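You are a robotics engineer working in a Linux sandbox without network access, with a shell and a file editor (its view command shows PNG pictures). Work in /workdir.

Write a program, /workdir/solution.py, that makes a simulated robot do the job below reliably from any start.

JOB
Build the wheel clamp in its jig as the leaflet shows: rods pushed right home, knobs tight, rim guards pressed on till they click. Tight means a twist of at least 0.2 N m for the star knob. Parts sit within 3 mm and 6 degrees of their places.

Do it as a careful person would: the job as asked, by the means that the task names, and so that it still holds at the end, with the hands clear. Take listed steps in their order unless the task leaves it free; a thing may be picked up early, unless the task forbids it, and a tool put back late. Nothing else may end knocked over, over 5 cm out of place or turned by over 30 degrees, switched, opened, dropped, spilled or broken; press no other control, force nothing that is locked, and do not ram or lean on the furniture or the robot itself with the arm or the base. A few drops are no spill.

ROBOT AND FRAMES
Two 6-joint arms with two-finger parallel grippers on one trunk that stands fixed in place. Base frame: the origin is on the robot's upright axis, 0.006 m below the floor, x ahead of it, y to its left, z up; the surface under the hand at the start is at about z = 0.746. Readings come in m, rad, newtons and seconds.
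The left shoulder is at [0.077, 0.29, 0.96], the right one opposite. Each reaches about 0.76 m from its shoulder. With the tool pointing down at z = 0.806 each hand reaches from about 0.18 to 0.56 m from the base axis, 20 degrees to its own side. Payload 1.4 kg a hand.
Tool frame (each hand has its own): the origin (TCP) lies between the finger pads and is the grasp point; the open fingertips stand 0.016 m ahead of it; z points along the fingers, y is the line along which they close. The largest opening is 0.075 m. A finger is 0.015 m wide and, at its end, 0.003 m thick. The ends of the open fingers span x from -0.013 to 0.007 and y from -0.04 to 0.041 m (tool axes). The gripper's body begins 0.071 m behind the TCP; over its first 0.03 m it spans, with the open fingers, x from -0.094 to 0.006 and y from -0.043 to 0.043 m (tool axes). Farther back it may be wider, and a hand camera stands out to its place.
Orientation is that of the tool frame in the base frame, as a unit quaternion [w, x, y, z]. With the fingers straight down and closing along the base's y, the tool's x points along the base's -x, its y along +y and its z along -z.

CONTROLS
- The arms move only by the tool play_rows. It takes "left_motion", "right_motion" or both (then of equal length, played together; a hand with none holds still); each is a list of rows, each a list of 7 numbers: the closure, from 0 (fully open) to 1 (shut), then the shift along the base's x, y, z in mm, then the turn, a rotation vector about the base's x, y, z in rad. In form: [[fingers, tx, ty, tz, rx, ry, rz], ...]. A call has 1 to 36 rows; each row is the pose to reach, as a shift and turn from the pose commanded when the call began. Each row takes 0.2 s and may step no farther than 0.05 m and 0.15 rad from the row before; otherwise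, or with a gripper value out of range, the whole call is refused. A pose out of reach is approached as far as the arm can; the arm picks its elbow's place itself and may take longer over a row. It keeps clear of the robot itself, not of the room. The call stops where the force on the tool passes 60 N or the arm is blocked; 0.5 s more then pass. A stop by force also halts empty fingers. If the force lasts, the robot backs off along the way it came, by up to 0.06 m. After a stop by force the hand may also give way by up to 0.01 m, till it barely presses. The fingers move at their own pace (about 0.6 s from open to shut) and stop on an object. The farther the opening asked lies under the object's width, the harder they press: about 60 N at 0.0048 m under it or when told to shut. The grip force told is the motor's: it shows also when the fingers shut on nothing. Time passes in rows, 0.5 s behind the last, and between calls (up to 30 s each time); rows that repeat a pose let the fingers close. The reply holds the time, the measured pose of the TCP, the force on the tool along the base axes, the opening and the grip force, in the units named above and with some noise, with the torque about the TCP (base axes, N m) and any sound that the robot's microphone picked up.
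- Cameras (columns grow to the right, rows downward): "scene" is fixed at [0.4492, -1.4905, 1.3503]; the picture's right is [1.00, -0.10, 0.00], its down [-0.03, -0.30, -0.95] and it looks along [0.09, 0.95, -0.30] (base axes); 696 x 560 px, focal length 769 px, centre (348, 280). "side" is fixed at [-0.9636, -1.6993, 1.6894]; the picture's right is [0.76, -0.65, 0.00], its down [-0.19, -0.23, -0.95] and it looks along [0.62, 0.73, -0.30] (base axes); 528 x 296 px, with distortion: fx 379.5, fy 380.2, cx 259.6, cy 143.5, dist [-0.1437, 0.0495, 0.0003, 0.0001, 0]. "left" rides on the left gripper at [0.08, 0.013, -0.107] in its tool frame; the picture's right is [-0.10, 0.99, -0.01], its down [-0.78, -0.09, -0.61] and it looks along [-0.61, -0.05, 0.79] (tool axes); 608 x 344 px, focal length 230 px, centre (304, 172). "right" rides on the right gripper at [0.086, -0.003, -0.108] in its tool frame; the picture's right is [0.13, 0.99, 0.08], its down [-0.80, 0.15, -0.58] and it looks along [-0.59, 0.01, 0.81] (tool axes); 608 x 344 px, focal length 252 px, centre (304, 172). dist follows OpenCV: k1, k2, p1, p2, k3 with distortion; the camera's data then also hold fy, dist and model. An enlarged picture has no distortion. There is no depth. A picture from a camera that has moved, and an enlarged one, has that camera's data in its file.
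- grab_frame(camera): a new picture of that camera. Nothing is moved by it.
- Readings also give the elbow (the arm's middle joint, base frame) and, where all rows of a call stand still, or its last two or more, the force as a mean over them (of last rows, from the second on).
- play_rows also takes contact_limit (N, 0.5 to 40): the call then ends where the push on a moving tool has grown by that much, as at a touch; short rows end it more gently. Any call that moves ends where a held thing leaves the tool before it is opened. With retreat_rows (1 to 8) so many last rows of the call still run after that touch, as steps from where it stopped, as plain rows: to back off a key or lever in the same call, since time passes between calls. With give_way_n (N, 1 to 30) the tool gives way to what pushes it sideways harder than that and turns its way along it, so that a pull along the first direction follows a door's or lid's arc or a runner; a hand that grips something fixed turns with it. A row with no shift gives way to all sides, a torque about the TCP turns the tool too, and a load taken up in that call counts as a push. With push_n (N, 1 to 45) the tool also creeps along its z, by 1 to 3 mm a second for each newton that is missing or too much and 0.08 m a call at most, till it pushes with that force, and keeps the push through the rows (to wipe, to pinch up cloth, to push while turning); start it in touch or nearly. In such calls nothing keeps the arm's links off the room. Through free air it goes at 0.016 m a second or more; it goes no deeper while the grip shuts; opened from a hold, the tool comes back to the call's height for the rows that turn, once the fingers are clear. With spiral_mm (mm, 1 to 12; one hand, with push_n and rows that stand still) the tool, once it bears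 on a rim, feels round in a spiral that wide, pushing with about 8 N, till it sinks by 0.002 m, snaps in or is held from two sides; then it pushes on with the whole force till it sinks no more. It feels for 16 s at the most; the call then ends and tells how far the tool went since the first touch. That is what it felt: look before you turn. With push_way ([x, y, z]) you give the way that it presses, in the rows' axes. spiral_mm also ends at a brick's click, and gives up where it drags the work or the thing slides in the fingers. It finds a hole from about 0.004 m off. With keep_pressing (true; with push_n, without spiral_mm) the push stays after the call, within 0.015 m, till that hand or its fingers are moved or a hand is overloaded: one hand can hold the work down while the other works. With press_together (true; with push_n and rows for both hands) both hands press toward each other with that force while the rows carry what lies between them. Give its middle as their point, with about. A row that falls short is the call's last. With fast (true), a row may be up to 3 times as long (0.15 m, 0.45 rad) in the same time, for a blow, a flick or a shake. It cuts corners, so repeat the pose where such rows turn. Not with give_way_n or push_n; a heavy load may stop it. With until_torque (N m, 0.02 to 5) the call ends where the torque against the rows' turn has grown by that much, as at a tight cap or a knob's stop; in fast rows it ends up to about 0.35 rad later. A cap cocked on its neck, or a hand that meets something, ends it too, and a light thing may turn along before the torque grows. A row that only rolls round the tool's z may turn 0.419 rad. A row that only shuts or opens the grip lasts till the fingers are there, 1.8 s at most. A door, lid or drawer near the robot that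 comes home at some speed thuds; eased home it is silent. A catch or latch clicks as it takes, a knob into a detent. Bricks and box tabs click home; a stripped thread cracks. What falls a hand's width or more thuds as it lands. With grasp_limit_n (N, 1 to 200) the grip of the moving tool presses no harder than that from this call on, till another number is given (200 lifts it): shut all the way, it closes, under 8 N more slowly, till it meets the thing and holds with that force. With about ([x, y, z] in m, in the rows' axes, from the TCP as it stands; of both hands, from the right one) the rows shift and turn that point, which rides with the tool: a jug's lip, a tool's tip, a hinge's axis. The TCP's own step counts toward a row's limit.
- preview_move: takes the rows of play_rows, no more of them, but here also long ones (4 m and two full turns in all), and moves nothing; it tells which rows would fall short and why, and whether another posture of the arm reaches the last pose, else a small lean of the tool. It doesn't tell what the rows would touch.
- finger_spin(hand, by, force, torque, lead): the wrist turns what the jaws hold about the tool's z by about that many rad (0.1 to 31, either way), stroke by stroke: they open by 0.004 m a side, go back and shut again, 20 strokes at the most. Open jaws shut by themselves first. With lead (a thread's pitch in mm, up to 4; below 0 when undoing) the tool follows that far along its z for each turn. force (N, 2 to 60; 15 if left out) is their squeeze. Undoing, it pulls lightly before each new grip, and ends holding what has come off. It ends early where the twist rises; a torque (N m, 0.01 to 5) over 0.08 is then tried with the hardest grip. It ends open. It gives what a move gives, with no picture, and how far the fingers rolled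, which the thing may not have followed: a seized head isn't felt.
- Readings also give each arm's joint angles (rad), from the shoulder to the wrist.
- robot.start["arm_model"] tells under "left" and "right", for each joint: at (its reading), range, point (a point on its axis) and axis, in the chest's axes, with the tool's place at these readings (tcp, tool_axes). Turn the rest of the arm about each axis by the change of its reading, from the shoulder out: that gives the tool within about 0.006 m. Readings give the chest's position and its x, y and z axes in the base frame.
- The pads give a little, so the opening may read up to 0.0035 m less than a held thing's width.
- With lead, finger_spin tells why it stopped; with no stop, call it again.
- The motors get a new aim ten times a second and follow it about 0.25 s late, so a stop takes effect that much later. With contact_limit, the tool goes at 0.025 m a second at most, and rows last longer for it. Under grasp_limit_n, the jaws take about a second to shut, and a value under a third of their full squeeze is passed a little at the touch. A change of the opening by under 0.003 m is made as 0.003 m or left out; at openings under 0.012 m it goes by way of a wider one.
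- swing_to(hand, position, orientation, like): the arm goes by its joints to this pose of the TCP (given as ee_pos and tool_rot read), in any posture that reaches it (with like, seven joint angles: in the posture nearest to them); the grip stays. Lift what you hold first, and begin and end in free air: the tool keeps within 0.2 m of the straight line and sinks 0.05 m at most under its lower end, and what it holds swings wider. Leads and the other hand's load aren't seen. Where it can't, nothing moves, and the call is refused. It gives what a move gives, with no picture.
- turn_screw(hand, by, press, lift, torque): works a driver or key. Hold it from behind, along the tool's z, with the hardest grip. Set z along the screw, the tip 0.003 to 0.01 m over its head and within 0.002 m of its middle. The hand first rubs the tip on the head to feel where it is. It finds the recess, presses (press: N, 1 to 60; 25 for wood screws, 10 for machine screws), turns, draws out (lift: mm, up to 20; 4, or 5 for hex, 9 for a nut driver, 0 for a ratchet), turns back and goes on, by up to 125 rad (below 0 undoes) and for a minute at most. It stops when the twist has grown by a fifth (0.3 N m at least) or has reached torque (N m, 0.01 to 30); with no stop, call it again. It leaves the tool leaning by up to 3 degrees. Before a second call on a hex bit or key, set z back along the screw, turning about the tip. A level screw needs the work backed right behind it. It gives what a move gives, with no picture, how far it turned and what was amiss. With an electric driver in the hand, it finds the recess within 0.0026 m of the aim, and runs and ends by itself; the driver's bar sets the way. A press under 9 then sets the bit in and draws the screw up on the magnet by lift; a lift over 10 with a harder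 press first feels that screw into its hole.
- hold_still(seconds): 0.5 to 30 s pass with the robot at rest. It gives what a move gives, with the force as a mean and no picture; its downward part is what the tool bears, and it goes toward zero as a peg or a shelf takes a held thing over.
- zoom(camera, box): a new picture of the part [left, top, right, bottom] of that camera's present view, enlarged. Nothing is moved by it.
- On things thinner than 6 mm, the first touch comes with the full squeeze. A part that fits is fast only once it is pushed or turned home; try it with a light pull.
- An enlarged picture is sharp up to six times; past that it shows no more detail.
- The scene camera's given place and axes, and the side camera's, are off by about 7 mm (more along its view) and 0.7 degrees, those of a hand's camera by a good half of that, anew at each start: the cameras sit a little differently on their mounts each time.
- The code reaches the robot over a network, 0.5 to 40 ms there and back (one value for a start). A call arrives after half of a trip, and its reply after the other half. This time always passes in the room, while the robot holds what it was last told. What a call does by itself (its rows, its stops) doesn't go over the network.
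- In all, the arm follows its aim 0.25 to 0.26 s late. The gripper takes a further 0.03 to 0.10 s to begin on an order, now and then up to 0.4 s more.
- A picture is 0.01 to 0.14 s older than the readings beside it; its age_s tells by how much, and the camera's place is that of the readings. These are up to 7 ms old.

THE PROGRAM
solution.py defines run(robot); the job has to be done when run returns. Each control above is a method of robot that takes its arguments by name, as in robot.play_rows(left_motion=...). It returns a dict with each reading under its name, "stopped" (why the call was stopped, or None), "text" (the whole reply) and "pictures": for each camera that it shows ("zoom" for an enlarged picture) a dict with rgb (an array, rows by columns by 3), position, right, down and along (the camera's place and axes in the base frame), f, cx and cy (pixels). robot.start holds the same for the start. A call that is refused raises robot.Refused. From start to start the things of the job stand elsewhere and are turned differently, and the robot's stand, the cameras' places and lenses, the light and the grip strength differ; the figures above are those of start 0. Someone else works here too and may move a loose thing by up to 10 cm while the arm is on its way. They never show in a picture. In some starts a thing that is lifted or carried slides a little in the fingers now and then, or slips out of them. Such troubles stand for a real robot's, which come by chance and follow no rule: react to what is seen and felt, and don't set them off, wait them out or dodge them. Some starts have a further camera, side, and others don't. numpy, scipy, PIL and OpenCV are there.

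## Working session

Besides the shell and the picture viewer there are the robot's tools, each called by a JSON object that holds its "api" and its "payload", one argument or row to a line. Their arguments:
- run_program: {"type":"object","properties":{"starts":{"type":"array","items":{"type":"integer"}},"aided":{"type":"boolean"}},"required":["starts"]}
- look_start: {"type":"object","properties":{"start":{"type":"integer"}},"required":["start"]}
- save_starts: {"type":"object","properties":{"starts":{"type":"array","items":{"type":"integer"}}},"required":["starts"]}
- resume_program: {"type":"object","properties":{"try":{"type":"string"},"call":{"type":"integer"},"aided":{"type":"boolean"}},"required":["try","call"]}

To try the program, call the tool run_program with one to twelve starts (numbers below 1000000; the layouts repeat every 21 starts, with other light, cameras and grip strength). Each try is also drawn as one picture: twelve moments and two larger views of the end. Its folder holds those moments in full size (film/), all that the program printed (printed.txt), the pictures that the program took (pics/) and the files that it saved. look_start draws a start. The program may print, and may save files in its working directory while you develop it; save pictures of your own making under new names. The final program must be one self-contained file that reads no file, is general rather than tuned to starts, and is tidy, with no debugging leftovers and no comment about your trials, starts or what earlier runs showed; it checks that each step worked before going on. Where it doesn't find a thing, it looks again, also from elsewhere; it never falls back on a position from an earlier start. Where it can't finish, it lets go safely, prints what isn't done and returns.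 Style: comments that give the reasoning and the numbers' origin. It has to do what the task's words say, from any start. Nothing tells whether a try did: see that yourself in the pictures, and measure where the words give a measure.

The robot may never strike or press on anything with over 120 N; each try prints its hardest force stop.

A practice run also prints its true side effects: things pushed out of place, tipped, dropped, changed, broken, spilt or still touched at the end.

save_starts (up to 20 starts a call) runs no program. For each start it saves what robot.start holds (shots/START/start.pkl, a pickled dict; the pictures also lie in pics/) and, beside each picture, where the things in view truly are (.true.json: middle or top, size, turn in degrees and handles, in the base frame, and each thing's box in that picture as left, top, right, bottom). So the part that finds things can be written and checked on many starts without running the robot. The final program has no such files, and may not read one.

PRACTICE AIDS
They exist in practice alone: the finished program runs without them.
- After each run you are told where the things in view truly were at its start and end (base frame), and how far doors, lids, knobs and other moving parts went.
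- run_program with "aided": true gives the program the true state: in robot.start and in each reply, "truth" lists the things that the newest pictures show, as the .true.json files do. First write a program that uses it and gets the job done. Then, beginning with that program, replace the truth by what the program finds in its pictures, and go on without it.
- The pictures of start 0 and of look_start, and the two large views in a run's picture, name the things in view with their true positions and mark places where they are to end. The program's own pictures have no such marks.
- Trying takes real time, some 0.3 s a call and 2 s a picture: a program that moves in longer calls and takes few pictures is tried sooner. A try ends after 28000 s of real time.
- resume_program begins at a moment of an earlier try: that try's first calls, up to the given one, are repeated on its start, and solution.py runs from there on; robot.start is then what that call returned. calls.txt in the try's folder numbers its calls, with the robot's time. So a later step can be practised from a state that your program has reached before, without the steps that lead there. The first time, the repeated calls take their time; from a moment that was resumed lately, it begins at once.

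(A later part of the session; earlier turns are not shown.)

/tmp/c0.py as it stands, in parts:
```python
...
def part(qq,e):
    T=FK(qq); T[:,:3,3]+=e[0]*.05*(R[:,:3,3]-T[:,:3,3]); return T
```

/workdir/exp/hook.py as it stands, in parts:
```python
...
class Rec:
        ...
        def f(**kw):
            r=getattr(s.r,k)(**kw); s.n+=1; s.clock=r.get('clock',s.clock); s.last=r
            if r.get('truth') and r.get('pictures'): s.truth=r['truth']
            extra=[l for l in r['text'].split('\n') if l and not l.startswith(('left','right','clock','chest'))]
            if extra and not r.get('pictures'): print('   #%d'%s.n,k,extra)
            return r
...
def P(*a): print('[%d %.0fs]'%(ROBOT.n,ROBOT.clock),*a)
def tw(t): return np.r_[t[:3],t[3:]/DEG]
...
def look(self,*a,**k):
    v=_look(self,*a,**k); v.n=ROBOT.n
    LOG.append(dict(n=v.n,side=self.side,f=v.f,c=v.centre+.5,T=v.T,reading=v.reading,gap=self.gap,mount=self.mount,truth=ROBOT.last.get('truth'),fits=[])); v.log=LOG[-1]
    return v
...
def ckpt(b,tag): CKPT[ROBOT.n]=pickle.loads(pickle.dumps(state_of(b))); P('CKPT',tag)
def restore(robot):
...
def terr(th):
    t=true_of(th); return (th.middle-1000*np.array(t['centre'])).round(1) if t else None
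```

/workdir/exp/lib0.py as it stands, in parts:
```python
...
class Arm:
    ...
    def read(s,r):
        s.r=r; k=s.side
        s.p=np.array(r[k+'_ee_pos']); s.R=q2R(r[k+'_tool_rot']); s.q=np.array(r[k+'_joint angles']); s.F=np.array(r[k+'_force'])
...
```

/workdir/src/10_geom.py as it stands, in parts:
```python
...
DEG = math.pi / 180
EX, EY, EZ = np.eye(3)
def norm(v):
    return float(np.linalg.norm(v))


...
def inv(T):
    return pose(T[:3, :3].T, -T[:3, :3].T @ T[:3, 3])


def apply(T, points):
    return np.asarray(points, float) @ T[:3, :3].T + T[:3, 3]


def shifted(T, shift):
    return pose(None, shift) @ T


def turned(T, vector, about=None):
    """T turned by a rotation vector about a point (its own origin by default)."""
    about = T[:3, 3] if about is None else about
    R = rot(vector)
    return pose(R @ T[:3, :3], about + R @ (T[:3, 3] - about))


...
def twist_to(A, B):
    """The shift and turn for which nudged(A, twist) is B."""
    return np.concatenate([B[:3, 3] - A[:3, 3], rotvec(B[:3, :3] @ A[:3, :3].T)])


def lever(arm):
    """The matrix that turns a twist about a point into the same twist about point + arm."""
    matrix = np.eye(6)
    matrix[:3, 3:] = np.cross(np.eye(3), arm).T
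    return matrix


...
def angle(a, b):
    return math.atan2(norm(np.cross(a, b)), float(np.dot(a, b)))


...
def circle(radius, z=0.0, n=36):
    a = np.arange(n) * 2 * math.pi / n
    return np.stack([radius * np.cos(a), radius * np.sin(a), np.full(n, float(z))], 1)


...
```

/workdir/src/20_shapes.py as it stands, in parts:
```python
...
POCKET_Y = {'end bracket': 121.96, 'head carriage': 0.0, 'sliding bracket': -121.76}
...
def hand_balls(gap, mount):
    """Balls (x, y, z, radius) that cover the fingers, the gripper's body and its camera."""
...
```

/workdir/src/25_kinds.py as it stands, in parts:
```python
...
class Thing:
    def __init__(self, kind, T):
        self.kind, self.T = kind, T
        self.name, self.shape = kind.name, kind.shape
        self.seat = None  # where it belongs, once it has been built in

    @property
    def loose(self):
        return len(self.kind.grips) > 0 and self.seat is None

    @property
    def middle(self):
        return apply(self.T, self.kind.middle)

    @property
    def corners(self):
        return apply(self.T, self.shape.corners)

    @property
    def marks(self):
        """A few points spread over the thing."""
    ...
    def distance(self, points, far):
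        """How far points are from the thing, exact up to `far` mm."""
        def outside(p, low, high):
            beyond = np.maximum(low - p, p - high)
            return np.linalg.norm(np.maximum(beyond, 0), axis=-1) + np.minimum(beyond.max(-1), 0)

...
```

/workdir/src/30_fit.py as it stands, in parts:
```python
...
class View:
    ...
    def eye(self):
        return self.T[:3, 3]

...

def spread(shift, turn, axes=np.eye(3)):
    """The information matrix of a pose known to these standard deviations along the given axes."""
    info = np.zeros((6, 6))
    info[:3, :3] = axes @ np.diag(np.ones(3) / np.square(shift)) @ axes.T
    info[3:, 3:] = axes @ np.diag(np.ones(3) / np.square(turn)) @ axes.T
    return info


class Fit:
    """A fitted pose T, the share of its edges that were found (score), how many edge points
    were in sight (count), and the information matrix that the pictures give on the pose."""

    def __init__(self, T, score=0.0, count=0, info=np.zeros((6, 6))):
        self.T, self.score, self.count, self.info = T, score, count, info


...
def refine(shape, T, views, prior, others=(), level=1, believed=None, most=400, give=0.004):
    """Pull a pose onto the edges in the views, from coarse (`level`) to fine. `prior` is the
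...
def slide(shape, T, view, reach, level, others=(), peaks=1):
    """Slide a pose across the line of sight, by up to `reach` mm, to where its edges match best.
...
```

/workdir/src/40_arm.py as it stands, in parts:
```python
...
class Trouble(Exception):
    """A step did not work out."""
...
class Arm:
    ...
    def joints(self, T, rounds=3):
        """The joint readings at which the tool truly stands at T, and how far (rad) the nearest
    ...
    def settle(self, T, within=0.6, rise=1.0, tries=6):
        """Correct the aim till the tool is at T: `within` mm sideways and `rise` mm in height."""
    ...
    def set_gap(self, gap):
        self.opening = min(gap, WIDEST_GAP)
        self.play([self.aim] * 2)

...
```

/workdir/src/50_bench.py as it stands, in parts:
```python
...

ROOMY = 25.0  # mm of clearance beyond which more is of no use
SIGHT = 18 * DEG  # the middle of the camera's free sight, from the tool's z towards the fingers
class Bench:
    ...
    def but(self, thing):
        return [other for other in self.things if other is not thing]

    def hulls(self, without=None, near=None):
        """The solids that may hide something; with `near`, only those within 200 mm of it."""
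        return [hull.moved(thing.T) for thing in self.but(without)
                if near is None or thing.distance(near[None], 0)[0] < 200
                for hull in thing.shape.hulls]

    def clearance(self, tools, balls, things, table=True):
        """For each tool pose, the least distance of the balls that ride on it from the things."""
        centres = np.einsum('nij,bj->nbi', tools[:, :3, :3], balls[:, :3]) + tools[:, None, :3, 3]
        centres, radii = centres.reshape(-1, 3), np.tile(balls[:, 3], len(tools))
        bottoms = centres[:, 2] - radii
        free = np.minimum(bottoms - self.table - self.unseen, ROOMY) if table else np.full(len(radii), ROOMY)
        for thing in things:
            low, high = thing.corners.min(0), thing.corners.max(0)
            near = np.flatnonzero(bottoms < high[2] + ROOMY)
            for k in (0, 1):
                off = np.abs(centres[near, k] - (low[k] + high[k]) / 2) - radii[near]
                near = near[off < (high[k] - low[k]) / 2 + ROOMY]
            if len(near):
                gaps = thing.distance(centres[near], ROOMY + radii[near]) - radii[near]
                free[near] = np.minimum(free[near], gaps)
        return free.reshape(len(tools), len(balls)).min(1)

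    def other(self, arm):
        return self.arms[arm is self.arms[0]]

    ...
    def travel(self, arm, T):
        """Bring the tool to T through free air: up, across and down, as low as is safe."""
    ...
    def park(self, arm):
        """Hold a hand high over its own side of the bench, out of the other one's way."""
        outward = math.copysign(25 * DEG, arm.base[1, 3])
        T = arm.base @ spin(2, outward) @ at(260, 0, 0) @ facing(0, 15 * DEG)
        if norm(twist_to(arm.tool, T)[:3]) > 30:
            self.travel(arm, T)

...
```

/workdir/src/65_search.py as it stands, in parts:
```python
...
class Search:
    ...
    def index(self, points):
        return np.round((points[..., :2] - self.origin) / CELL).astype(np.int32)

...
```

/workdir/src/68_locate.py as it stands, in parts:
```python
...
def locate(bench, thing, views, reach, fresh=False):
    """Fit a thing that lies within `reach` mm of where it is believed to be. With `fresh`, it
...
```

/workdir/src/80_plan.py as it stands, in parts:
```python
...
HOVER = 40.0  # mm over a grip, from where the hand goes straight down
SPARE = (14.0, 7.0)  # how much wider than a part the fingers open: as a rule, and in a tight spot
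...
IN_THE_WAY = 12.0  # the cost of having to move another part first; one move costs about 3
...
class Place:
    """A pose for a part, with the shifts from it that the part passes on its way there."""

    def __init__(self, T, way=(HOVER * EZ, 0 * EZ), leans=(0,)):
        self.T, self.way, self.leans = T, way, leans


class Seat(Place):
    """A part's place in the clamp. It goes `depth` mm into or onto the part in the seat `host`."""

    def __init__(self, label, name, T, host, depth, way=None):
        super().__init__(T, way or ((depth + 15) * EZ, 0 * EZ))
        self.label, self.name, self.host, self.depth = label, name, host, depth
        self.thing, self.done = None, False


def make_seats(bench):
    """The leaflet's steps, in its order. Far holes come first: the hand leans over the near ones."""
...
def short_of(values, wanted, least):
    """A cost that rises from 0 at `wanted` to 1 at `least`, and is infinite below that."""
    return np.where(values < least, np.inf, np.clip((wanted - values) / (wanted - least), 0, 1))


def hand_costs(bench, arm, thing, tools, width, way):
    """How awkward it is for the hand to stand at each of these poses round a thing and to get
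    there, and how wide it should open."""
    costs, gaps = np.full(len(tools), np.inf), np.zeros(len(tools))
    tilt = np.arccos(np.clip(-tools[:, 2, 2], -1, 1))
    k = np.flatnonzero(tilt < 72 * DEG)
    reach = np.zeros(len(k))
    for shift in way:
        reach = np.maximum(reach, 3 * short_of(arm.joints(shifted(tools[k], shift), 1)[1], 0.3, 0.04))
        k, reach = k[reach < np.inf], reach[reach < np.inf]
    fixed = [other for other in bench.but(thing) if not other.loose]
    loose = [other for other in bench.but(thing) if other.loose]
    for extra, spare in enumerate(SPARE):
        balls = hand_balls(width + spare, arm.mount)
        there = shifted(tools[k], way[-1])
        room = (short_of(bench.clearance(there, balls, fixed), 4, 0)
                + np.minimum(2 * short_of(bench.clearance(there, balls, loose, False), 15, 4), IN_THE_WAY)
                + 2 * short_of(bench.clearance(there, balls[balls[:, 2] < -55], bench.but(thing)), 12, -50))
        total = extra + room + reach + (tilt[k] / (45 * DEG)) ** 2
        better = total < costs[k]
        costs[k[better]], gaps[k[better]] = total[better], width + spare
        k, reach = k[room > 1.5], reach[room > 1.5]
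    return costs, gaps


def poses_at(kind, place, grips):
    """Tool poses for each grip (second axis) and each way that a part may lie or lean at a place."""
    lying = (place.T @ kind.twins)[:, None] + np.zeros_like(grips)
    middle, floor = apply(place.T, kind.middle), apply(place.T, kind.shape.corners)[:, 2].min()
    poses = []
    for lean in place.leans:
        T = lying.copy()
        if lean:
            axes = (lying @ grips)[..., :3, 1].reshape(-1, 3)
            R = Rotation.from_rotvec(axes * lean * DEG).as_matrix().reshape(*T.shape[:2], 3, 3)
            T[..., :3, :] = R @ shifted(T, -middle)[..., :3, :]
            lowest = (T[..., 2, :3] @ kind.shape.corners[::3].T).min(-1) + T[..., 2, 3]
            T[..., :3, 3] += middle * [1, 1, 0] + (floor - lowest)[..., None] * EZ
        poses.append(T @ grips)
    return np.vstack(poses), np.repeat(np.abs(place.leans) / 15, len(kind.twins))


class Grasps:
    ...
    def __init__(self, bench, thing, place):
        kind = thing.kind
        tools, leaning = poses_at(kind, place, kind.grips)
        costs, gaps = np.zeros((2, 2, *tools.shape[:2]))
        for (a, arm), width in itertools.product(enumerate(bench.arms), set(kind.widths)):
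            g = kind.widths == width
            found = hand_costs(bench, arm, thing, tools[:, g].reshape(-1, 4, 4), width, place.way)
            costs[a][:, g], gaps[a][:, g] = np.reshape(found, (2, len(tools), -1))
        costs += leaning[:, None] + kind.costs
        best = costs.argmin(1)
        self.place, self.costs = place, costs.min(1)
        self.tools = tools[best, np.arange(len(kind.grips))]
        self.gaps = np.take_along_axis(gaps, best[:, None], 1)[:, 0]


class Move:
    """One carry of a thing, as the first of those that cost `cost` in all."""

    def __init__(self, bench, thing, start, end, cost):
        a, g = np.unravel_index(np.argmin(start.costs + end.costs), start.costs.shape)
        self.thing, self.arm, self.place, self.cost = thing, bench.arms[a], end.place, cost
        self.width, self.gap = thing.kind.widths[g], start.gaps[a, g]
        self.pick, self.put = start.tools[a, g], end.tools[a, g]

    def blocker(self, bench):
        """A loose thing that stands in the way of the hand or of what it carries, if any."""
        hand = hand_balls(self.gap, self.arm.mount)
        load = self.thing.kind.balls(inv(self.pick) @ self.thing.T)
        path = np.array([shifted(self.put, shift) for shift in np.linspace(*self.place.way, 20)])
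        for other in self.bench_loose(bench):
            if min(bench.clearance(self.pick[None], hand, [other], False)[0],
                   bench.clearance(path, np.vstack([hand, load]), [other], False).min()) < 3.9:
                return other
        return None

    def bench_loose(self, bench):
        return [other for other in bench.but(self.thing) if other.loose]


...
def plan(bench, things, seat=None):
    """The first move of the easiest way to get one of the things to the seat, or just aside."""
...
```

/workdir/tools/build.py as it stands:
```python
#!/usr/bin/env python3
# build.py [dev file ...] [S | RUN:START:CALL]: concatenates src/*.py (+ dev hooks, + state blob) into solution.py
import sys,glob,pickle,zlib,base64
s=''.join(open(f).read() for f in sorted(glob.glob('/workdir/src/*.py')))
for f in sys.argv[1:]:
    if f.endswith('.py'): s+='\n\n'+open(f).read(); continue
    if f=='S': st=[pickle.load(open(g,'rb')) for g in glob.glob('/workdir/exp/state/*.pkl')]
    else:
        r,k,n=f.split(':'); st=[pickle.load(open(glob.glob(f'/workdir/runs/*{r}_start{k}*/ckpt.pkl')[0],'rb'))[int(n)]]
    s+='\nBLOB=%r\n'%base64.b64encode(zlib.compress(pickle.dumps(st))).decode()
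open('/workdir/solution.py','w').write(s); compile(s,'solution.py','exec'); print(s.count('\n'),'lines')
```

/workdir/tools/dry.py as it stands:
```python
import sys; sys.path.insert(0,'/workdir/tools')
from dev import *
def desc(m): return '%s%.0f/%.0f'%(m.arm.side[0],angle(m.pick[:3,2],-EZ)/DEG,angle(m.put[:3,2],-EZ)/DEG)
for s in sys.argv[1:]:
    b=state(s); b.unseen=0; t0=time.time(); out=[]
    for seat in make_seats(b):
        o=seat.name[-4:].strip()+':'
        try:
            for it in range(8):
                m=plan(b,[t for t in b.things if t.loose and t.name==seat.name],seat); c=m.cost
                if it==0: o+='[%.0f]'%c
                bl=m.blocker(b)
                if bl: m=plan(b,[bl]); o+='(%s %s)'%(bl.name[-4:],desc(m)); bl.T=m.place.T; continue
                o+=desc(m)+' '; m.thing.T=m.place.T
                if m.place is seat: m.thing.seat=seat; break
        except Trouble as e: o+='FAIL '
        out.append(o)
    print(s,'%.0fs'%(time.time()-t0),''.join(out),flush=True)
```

```bash
cd /workdir && python3 - <<'E'
p='src/50_bench.py'; s=open(p).read()
a=s.index("        centres = np.einsum"); b=s.index("    def other")
s=s[:a]+'''        centres = (tools[:, :3].transpose(1, 0, 2).reshape(-1, 4)
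                   @ np.vstack([balls[:, :3].T, np.ones(len(balls))])).reshape(3, -1)
        radii = np.tile(balls[:, 3], len(tools))
        lows, highs = centres - radii - ROOMY, centres + radii + ROOMY
        free = ROOMY + np.minimum(lows[2] - self.table - self.unseen, 0) * table
        least, most = lows.min(1, initial=np.inf), highs.max(1, initial=-np.inf)
        for thing in things:
            low, high = thing.box
            if (least < high).all() and (most > low).all():
                near = np.flatnonzero((lows[2] < high[2]) & (lows[1] < high[1]) & (highs[1] > low[1])
                                      & (lows[0] < high[0]) & (highs[0] > low[0]))
                gaps = thing.distance(centres[:, near].T, ROOMY + radii[near]) - radii[near]
                free[near] = np.minimum(free[near], gaps)
        return free.reshape(len(tools), len(balls)).min(1)

'''+s[b:]
s=s.replace("ROOMY = 25.0","ROOMY = 21.0")
open(p,'w').write(s)
p='src/25_kinds.py'; s=open(p).read()
s=s.replace('''    @property
    def marks''','''    @property
    def box(self):
        half = np.abs(self.T[:3, :3]) @ np.ptp(self.shape.bounds, axis=0) / 2
        return self.middle - half, self.middle + half

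    @property
    def marks''')
a=s.index("        def outside")
s=s[:a]+'''        def outside(p, boxes):
            low, high = boxes.transpose(1, 2, 0)[..., None]
            beyond = np.maximum(low - p[:, None], p[:, None] - high)
            return (np.sqrt((np.maximum(beyond, 0) ** 2).sum(0)) + np.minimum(beyond.max(0), 0)).min(0)

        local = self.T[:3, :3].T @ (points - self.T[:3, 3]).T
        out = outside(local, self.shape.bounds[None])
        near = np.flatnonzero(out < far)
        out[near] = outside(local[:, near].copy(), self.shape.boxes)
        return out
'''
open(p,'w').write(s)
p='src/80_plan.py'; s=open(p).read()
a=s.index("def hand_costs"); b=s.index("def poses_at")
s=s[:a]+'''def reach_costs(arm, tools, place):
    """How awkward these tool poses are for an arm, all along its way to a place."""
    tilt = np.arccos(np.clip(-tools[..., 2, 2], -1, 1))
    costs = np.where(tilt < 72 * DEG, 0, np.inf)
    for shift in place.way:
        k = costs < np.inf
        costs[k] = np.maximum(costs[k], 3 * short_of(arm.joints(shifted(tools[k], shift), 1)[1], 0.3, 0.04))
    return costs + place.fussy * (tilt / (45 * DEG)) ** 2


def room_costs(bench, arm, thing, tools, gap):
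    """How tight it is for the hand at these poses round a thing. Fingertips may come close to
    what is fixed; the rest of the hand should not, and nothing may touch a loose part."""
    balls, others = hand_balls(gap, arm.mount), bench.but(thing)
    fingers = balls[:, 2] > -55
    fixed, loose = ([other for other in others if other.loose == flag] for flag in (False, True))
    return (short_of(bench.clearance(tools, balls[fingers], fixed), 3, 0)
            + 2 * short_of(bench.clearance(tools, balls[~fingers], fixed), 14, 1)
            + np.minimum(2 * short_of(bench.clearance(tools, balls, loose, False), 15, 4), IN_THE_WAY))


def best_tools(bench, arm, thing, place, grips, widths):
    """For each grip, the best tool pose at a place, its cost, and how wide to open there."""
    tools, leaning = poses_at(thing.kind, place, grips)
    bound = reach_costs(arm, tools, place) + leaning[:, None]
    costs, gaps = np.full(bound.shape, np.inf), np.zeros(bound.shape)
    rank = bound.argsort(0).argsort(0)
    # Room is slow to work out, so poses are tried in order of promise till none can do better.
    for first, last in ((0, 1), (1, 4), (4, 12), (12, 40)):
        for (extra, spare), width in itertools.product(enumerate(SPARE), set(widths)):
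            k = (rank >= first) & (rank < last) & (bound + extra + 0.7 < costs.min(0)) & (widths == width)
            if k.any():
                new = bound[k] + extra + room_costs(bench, arm, thing, shifted(tools[k], place.way[-1]), width + spare)
                gaps[k] = np.where(new < costs[k], width + spare, gaps[k])
                costs[k] = np.minimum(new, costs[k])
    best = costs.argmin(0), np.arange(len(grips))
    return tools[best], costs[best], gaps[best]


'''+s[b:]
a=s.index("        kind = thing.kind\n        tools, leaning"); b=s.index("class Move")
s=s[:a]+'''        self.place = place
        self.tools, self.costs, self.gaps = map(np.array, zip(*(
            best_tools(bench, arm, thing, place, thing.kind.grips, thing.kind.widths) for arm in bench.arms)))


'''+s[b:]
s=s.replace('''on its way there."""

''','''on its way there."""
    fussy = 1  # how much an upright hand is worth

''').replace('''in the seat `host`."""

''','''in the seat `host`."""
    fussy = 2.5

''')
open(p,'w').write(s)
E
python3 tools/dry.py 1 2 3 4 5 7 8 9 10 > /tmp/o1 & python3 tools/dry.py 11 12 13 14 15 16 17 18 19 >/tmp/o2; wait; cat /tmp/o1 /tmp/o2 | sed 's/[a-z]*:\[[345]\][lr][0-9/]* /./g'
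```

```text
1 7s cket:[11]l40/40 l15/15 .cket:[8]l45/45 .rod:[4](claw r0/0)(claw r0/0)r28/20 knob:[9]r30/30 l20/20 knob:FAIL claw:[6]l35/35 claw:[6]l40/40 claw:[9]l50/50 claw:[6]r40/40 uard:[6]l35/35 uard:[10]l31/60 uard:[14]r22/50 l5/5 uard:[8]r46/45 
2 5s cket:FAIL iage:[7]l40/40 .rod:[4](claw r0/0)r10/14 .knob:[6]r40/40 ..claw:[6]r35/35 claw:[6]l15/15 .uard:[7]l30/30 uard:[9]r25/65 uard:[14]l27/65 .
3 9s cket:[8]l35/35 l10/10 .cket:[6]l40/40 rod:[16]( rod l0/0)(claw r10/10)r0/10 rod:[24](claw r0/0)(claw r0/0)(claw r0/0)(claw r0/0)(claw r0/0)(claw r0/0)(claw r0/0)(claw r0/0).knob:[20](claw r40/40)r40/40 ....uard:[8]l45/45 .uard:[10]r30/60 uard:[10]l20/70 
4 48s ..cket:[7]l45/45 rod:[3](claw r20/20)r0/10 rod:[3](claw r0/0)r0/0 ...claw:[6]r35/35 ..uard:[7]l45/45 uard:[11]r22/70 uard:[10]r10/10 l50/40 uard:[11]r35/5 r50/40 
5 4s cket:[9]l40/40 l5/5 ..rod:[4](claw r25/25)r10/22 ....claw:[7]r45/45 claw:[7]r0/0 l0/0 .uard:[7]l40/40 uard:[9]r30/60 uard:[8]l50/40 uard:[10]r20/70 
7 30s ..cket:[9]l0/0 r35/35 .rod:[3](claw r0/0)r0/0 .....claw:[11]r61/61 uard:[8]r45/45 uard:[7]r50/40 uard:[8]r41/50 uard:[10]r0/0 r50/40 
8 55s cket:[10]l40/40 ...rod:[3](claw r0/0)r10/0 knob:[6]r30/30 knob:[8]r40/40 ..claw:[8]r45/45 .uard:[9]l41/50 uard:[12]l0/0 r30/60 uard:[13]r15/55 l0/0 uard:[14]r45/25 r50/40 
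9 22s cket:[13]l25/25 l20/20 l10/10 .cket:FAIL .rod:[4](claw r0/0)r0/0 .knob:[6]r40/40 ..claw:[6]r30/30 .uard:[9]l46/45 uard:[9]r45/45 uard:[10]l61/40 uard:[10]r0/0 r45/45 
10 97s ...rod:[6](claw r5/5)r0/10 rod:[5](claw r0/0)r0/0 ......uard:[11]r0/0 l45/45 uard:[14]r45/25 r50/40 uard:[14]r35/35 l45/45 uard:[11]r22/10 r50/40 
11 26s cket:FAIL iage:[6]l40/40 cket:[12]l45/45 r40/40 rod:[6]r0/10 rod:[4](claw r5/5)r0/0 ..claw:[7]l45/45 ...uard:[12]r55/55 uard:[10]r20/70 uard:[11]r27/65 uard:[13]r45/27 r45/45 
12 36s ...rod:[17](claw r0/0)(claw r0/0)r20/0 rod:[5](claw r0/0)r0/0 .knob:[8]r50/50 ....uard:[9]r30/60 .uard:[11]l30/60 uard:[11]r5/5 r50/40 
13 66s cket:[8]l15/15 ...rod:[6](claw r0/0)r10/10 ......uard:[10]r30/60 uard:[6]r15/15 uard:[10]l10/0 l45/45 uard:[10]r5/5 l45/45 
14 31s ..cket:[6]l35/35 rod:[4](claw r5/5)r0/0 rod:[4](claw r5/5)r0/0 ......uard:[9]r30/60 uard:[9]r35/55 uard:[12]r40/50 uard:[10]r0/0 l45/45 
15 24s cket:[7]l5/5 l15/15 .cket:FAIL .rod:[3](claw r0/0)r0/0 ..claw:[6]l35/35 .claw:[6]r35/35 claw:[10]l55/55 uard:[10]r30/60 uard:[10]r35/55 uard:[13]r22/70 uard:[10]r5/5 r45/45 
16 47s cket:[6]l40/40 .cket:[8]l50/50 rod:[4](claw r5/5)r0/0 ..knob:[12]r53/53 ....uard:[11]r30/60 uard:[9]r30/60 uard:FAIL uard:FAIL 
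17 5s cket:[9]l20/20 l10/10 .cket:[6]l40/40 .rod:[4](claw r0/0)r10/10 .knob:[8]r30/30 ....uard:[8]r50/50 .uard:[10]r35/55 uard:[11]r27/65 Traceback (most recent call last):
  File "/workdir/tools/dry.py", line 10, in <module>
    m=plan(b,[t for t in b.things if t.loose and t.name==seat.name],seat); c=m.cost
  File "/workdir/src/80_plan.py", line 190, in plan
    thing, kind = min(things, key=lambda thing: starts[thing].costs.min()), things[0].kind
                  ~~~^^^^^^^^^^^^^^^^^^^^^^^^^^^^^^^^^^^^^^^^^^^^^^^^^^^^^
ValueError: min() iterable argument is empty
```

```bash
cd /workdir && python3 - <<'E'
p='src/30_fit.py'; s=open(p).read()
a=s.index("def spread("); b=s.index("class Fit")
s=s[:a]+'''def spread(shift, turn, axes=np.eye(3), pivot=(0, 0, 0)):
    """The information matrix of a pose that is known to these standard deviations along the given
    axes, at a point that lies `pivot` from its origin."""
    weights = block_diag(*(np.diag(np.ones(3) / deviation) @ axes.T for deviation in (shift, turn)))
    weights = weights @ lever(pivot)
    return weights.T @ weights


'''+s[b:]
open(p,'w').write(s)
E
cat > src/85_handle.py <<'E'


# ---------------------------------------------------------------------------------------------
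# Handling. Every grip and every approach is measured again by the hand's camera from close by,
# because only things seen in one picture are known against each other to tenths of a mm.
# ---------------------------------------------------------------------------------------------

FOUND = 0.33  # a true fit of a part finds 0.45 to 0.75 of its edges
PAD = np.array([1.0, 0, 10])  # where the fingers hold a part, in the tool frame


class Lost(Trouble):
    """A part is not where it should be."""

    def __init__(self, thing, why):
        super().__init__(f'a {thing.name} {why}')
        self.thing = thing


def check_grip(arm):
    """The thinnest thing that is ever held is a stud of 6 mm."""
    if arm.gap < 2.5:
        thing, arm.load = arm.load, None
        raise Lost(thing, 'is not between the fingers')


def fit_hold(bench, arm, view):
    """Measure how the load sits in the fingers: it can only slide and turn between the pads."""
    check_grip(arm)
    shape, tool = arm.load.shape, arm.tool
    believed, pad = tool @ arm.hold, apply(tool, PAD)
    others = bench.hulls(arm.load, pad)
    prior = spread((3, 0.3, 3), np.array([0.7, 6, 0.7]) * DEG, tool[:3, :3], pad - believed[:3, 3])
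    starts = [found for turn in range(-20, 21, 4) for found in
              slide(shape, turned(believed, turn * DEG * tool[:3, 1], pad), view, 8, 2, others)]
    starts = [believed] + [T for _, T in sorted(starts, key=lambda found: -found[0])[:3]]
    fit = max((refine(shape, T, [view], prior, others, 2, believed) for T in starts), key=lambda fit: fit.score)
    view.log['fits'].append((arm.load.name, fit.T))
    P('  hold %.2f' % fit.score, fit.count, tw(lever(PAD - arm.hold[:3, 3]) @ twist_to(arm.hold, inv(tool) @ fit.T)), 'gap %.1f' % arm.gap)
    if fit.score > FOUND:
        arm.hold = inv(tool) @ fit.T
    arm.load.T = tool @ arm.hold


def pick(bench, move):
    """Take a thing as planned and lift it. False if it lies otherwise than the plan assumed."""
    arm, thing = move.arm, move.thing
    grip = inv(thing.T) @ move.pick
    bench.park(bench.other(arm))
    arm.opening = move.gap
    bench.travel(arm, shifted(move.pick, HOVER * EZ))
    for height, reach in ((14, 14), (0, 4), (0, 3)):
        view = arm.look(thing.corners, reach + 3)
        fit = locate(bench, thing, [view], reach)
        view.log['fits'].append((thing.name, fit.T))
        P('  locate %.2f' % fit.score, fit.count, tw(twist_to(thing.T, fit.T)), 'dz %.1f' % (fit.raw[2, 3] - fit.T[2, 3]))
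        if fit.score > FOUND:
            thing.T = fit.T
        elif height:
            raise Lost(thing, 'is gone from its place')
        change = twist_to(move.pick, thing.T @ grip)
        if height and (norm(change[:3]) > 6 or norm(change[3:]) > 6 * DEG):
            return False
        arm.settle(shifted(thing.T @ grip, height * EZ), 1.0, 1.5, 3)
    arm.set_gap(0)
    arm.load, arm.hold = thing, inv(grip)
    arm.shift(HOVER * EZ, 8)
    fit_hold(bench, arm, arm.look(thing.corners))
    return True


def lower(arm, height, lag=7.0):
    """Go down till the tool is at this height or trails its aim by `lag` mm, which takes about as
    many newtons; friction alone accounts for up to 4 mm. Returns how far it is left above."""
    while True:
        above, behind = arm.tool[2, 3] - height, arm.reading[2, 3] - arm.aim[2, 3]
        P('    lower above %.1f behind %.1f' % (above, behind), arm.force, (arm.reading - arm.aim)[:2, 3])
        if above < 0.3 or behind > lag:
            return above
        arm.shift(-min(max(above, 1.5), lag + 1.5 - behind) * EZ, 4)


def let_go(arm, gap):
    arm.load = None
    arm.set_gap(gap)
    arm.shift(HOVER * EZ, 8)


def way_to_hold(bench, arm, place):
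    """The best tool pose that has the load at a place, as it is now held, and the opening there."""
    tools, costs, gaps = best_tools(bench, arm, arm.load, place, inv(arm.hold)[None], np.array([arm.gap + 2]))
    if costs[0] == np.inf:
        raise Trouble(f'the {arm.load.name} cannot be put down as it is held')
    return tools[0], gaps[0]


def put_down(bench, arm, place):
    thing = arm.load
    bench.travel(arm, shifted(way_to_hold(bench, arm, place)[0], 20 * EZ))
    fit_hold(bench, arm, arm.look(thing.corners))
    tool, gap = way_to_hold(bench, arm, place)
    arm.settle(shifted(tool, 4 * EZ), 0.8, 2, 3)
    lower(arm, tool[2, 3] - 3, 4.5)
    let_go(arm, gap)
    thing.T = place.T
    view = arm.look(thing.corners, 20)
    fit = locate(bench, thing, [view], 18, fresh=True)
    view.log['fits'].append((thing.name, fit.T))
    P('  put %.2f' % fit.score, fit.T[:3, 3] - place.T[:3, 3], fit.T[:3, 2])
    if fit.score < FOUND:
        raise Lost(thing, 'did not stay where it was put')
    thing.T = fit.T


def bring(bench, seat):
    """Get a part for this seat into a hand, held so that it can be built in."""
    for _ in range(12):
        move = plan(bench, [thing for thing in bench.things if thing.loose and thing.name == seat.name], seat)
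        blocker = move.blocker(bench)
        if blocker:
            move = plan(bench, [blocker])
        P('move', move.thing.name, move.thing.middle.round(), move.arm.side, '%.0f/%.0f' % (angle(move.pick[:3, 2], -EZ) / DEG, angle(move.put[:3, 2], -EZ) / DEG), 'to', seat.label if move.place is seat else move.place.T[:3, 3].round())
        if pick(bench, move):
            if move.place is seat:
                return move.arm
            put_down(bench, move.arm, move.place)
    raise Trouble(f'no {seat.name} could be brought')


def see_host(bench, seat, view):
    """How the thing that takes this seat's part appears shifted in a view, as a transform."""
    host, spot = seat.host.thing if seat.host else bench.jig, seat.T[:3, 3]
    others = bench.hulls(host, host.middle)
    prior = spread(1.5, 0.3 * DEG, pivot=spot - host.T[:3, 3])
    starts = [host.T] + [T for _, T in slide(host.shape, host.T, view, 6, 1, others, 2)]
    fit = max((refine(host.shape, T, [view], prior, others, believed=host.T) for T in starts), key=lambda fit: fit.score)
    view.log['fits'].append((host.name, fit.T))
    P('  host %.2f' % fit.score, fit.count, tw(lever(spot - host.T[:3, 3]) @ twist_to(host.T, fit.T)))
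    return fit.T @ inv(host.T) if fit.score > FOUND else np.eye(4)


def offer(bench, arm, seat):
    """Hold the load 3 mm over the mouth of its seat. Returns the tool's pose for the load being
    home, and how wide the fingers may open there."""
    thing = arm.load
    tool, gap = way_to_hold(bench, arm, seat)
    home = tool @ arm.hold
    bench.travel(arm, shifted(tool, seat.way[0]))
    for attempt in range(4):
        view = arm.look(np.vstack([thing.corners, circle(24) + seat.T[:3, 3]]), 4)
        fit_hold(bench, arm, view)
        tool = see_host(bench, seat, view) @ home @ inv(arm.hold)
        ready = shifted(tool, (seat.depth + 3) * EZ)
        miss = twist_to(thing.T, ready @ arm.hold)
        P('  miss', tw(miss))
        if attempt and norm(miss[:2]) < 0.5:
            break
        arm.settle(ready, 0.4, 1.5, 4)
    return tool, gap
E
cat > exp/e10.py <<'E'
@dev_run
def run(robot):
    b=restore(robot); b.unseen=0; seats=make_seats(b)
    for k,seat in enumerate(seats):
        if seat.name in POCKET_Y:
            a=bring(b,seat); th=a.load
            tool,gap=offer(b,a,seat)
            lower(a,tool[2,3]-2); let_go(a,gap); th.T=seat.T; th.seat=k; seat.thing=th
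            v=a.look(th.corners,20); M=see_host(b,seat,v); f=refine(th.shape,M@th.T,[v],spread(3,3*DEG),b.hulls(th)); P('seated %.2f'%f.score,tw(twist_to(M@th.T,f.T)),terr(th))
            ckpt(b,seat.label)
E
python3 tools/build.py exp/hook.py exp/e10.py S
```

```text
1991 lines
```

{"api": "run_program", "payload": {
  "starts": [0],
  "aided": true
}}

```text
start 0: the program ran to its end; ended at 39 s after 35 calls; force stops 0; side effects: none; picture: runs/019_start0/film.png
truly, at the start (base frame, m): end bracket middle [0.624, 0.329, 0.761], turned 100.0 degrees; head carriage middle [0.361, 0.375, 0.767], turned -129.0 degrees; sliding bracket middle [0.468, 0.47, 0.767], turned 1.0 degrees; guide rod middle [0.321, 0.015, 0.752], turned -178.0 degrees; guide rod middle [0.424, 0.062, 0.752], turned -175.0 degrees; clamp claw middle [0.492, -0.306, 0.776], turned -147.0 degrees; clamp claw middle [0.569, -0.329, 0.776], turned 156.0 degrees; clamp claw middle [0.707, -0.271, 0.776], turned 81.0 degrees; clamp claw middle [0.638, -0.112, 0.776], turned 62.0 degrees; star knob middle [0.568, -0.154, 0.76], turned -154.0 degrees; star knob middle [0.721, -0.175, 0.76], turned -150.0 degrees; rim guard middle [0.479, -0.156, 0.755], turned 150.0 degrees; rim guard middle [0.325, -0.253, 0.755], turned -50.0 degrees; rim guard middle [0.422, -0.455, 0.755], turned 158.0 degrees; rim guard middle [0.407, -0.4, 0.762], turned 31.0 degrees
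truly, at the end (base frame, m): end bracket middle [0.535, 0.198, 0.792], turned 94.0 degrees; head carriage middle [0.449, 0.334, 0.767], turned -130.0 degrees; sliding bracket middle [0.468, 0.47, 0.767], turned 1.0 degrees; guide rod middle [0.321, 0.015, 0.752], turned -178.0 degrees; guide rod middle [0.424, 0.062, 0.752], turned -175.0 degrees; clamp claw middle [0.492, -0.306, 0.776], turned -147.0 degrees; clamp claw middle [0.569, -0.329, 0.776], turned 156.0 degrees; clamp claw middle [0.707, -0.271, 0.776], turned 81.0 degrees; clamp claw middle [0.638, -0.112, 0.776], turned 62.0 degrees; star knob middle [0.568, -0.154, 0.76], turned -154.0 degrees; star knob middle [0.721, -0.175, 0.76], turned -150.0 degrees; rim guard middle [0.479, -0.156, 0.755], turned 150.0 degrees; rim guard middle [0.325, -0.253, 0.755], turned -50.0 degrees; rim guard middle [0.422, -0.455, 0.755], turned 158.0 degrees; rim guard middle [0.407, -0.4, 0.762], turned 31.0 degrees
```

```bash
cd /workdir && tools/pr 019 0 100
```

```text
[0 0s] move end bracket [624. 337. 759.] left 25/25 to end bracket
[3 7s]   locate 0.49 295 [0.27 1.66 0.   0.   0.   0.16] dz 0.9
[6 9s]   locate 0.51 292 [-0.8   0.01 -0.    0.   -0.    0.08] dz 0.4
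[9 11s]   locate 0.51 298 [-0.58 -0.44  0.    0.    0.   -0.03] dz 0.5
[15 17s]   hold 0.52 272 [ 1.39  0.03  0.52 -0.15  0.14 -0.13] gap 33.2
[17 19s]   hold 0.46 267 [-0.01 -0.03 -0.06 -0.01  0.04  0.03] gap 33.2
[17 19s]   host 0.65 177 [-0.05  0.04  0.75  0.04 -0.06  0.12]
[17 19s]   miss [ 4.91  0.18 -8.64  0.19 -1.2   0.4 ]
[20 21s]   hold 0.50 272 [ 0.11  0.   -0.13 -0.25  0.08  0.23] gap 33.2
[20 21s]   host 0.69 168 [-0.61 -0.43  0.59  0.06  0.11  0.04]
[20 21s]   miss [-0.09 -0.6  -1.19 -0.38 -0.14  0.15]
[25 24s]   hold 0.50 272 [-0.    0.03 -0.05 -0.04  0.02  0.01] gap 33.2
[25 24s]   host 0.68 170 [-0.14 -0.83  1.71  0.04 -0.   -0.02]
[25 24s]   miss [-0.48 -0.03  0.44 -0.13  0.14 -0.18]
[25 24s]     lower above 10.8 behind -3.9 [ 0.5  1.2 -3.4] [-3.59  0.41]
[26 26s]     lower above 3.2 behind -0.7 [-0.2  0.6 -0.9] [-4.91  1.05]
[27 26s]     lower above 1.2 behind 0.5 [-1.   0.2  2.4] [-4.51  1.15]
[28 27s]     lower above 0.8 behind 1.6 [-1.1 -0.6  3.9] [-4.41  2.05]
[29 28s]     lower above 0.7 behind 3.0 [-1.5  0.2  6. ] [-4.41  2.15]
[30 29s]     lower above 0.0 behind 3.8 [-2.7  0.   8.2] [-4.61  1.45]
[33 33s]   host 0.74 188 [-0.6  -0.63  1.04 -0.05  0.07 -0.  ]
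[33 33s] seated 0.43 [-0.59  2.74  2.49  6.11  1.57 -0.16] [ 0.4  6.7 -1.2]
[33 33s] CKPT end bracket
[33 33s] move head carriage [360. 378. 766.] left 20/20 to head carriage
[35 39s]   locate 0.03 394 [ 12.77 -11.66   0.     0.    -0.    -3.23] dz -0.4
Traceback (most recent call last):
  File "solution.py", line 1947, in run
    try: body(ROBOT)
         ~~~~^^^^^^^
  File "solution.py", line 1985, in run
    a=bring(b,seat); th=a.load
  File "solution.py", line 1882, in bring
    if pick(bench, move):
       ~~~~^^^^^^^^^^^^^
  File "solution.py", line 1819, in pick
    raise Lost(thing, 'is gone from its place')
<run_path>.Lost: a head carriage is gone from its place
[35 39s] end; cpu 1
```

```bash
cd /workdir && ls && ls src exp tools && wc -l src/*.py
```

```text
exp
pics
runs
shots
solution.py
src
start0
tools
v
exp:
e1.py
e10.py
e2.py
e3.py
e4.py
e5.py
e6.py
e7.py
e8.py
e9.py
hook.py
lib0.py
state

src:
10_geom.py
20_shapes.py
25_kinds.py
30_fit.py
40_arm.py
50_bench.py
60_calibrate.py
65_search.py
68_locate.py
70_survey.py
80_plan.py
85_handle.py

tools:
build.py
det.py
dev.py
dry.py
fingfit.py
kinfit.py
measure.py
mont.py
pose6.py
pr
recal.py
sfm.py
shapes_p.py
tri.py
truth.py
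vw.py
  219 src/10_geom.py
  166 src/20_shapes.py
  126 src/25_kinds.py
  232 src/30_fit.py
  238 src/40_arm.py
  133 src/50_bench.py
  182 src/60_calibrate.py
  162 src/65_search.py
   66 src/68_locate.py
   26 src/70_survey.py
  209 src/80_plan.py
  159 src/85_handle.py
 1918 total
```

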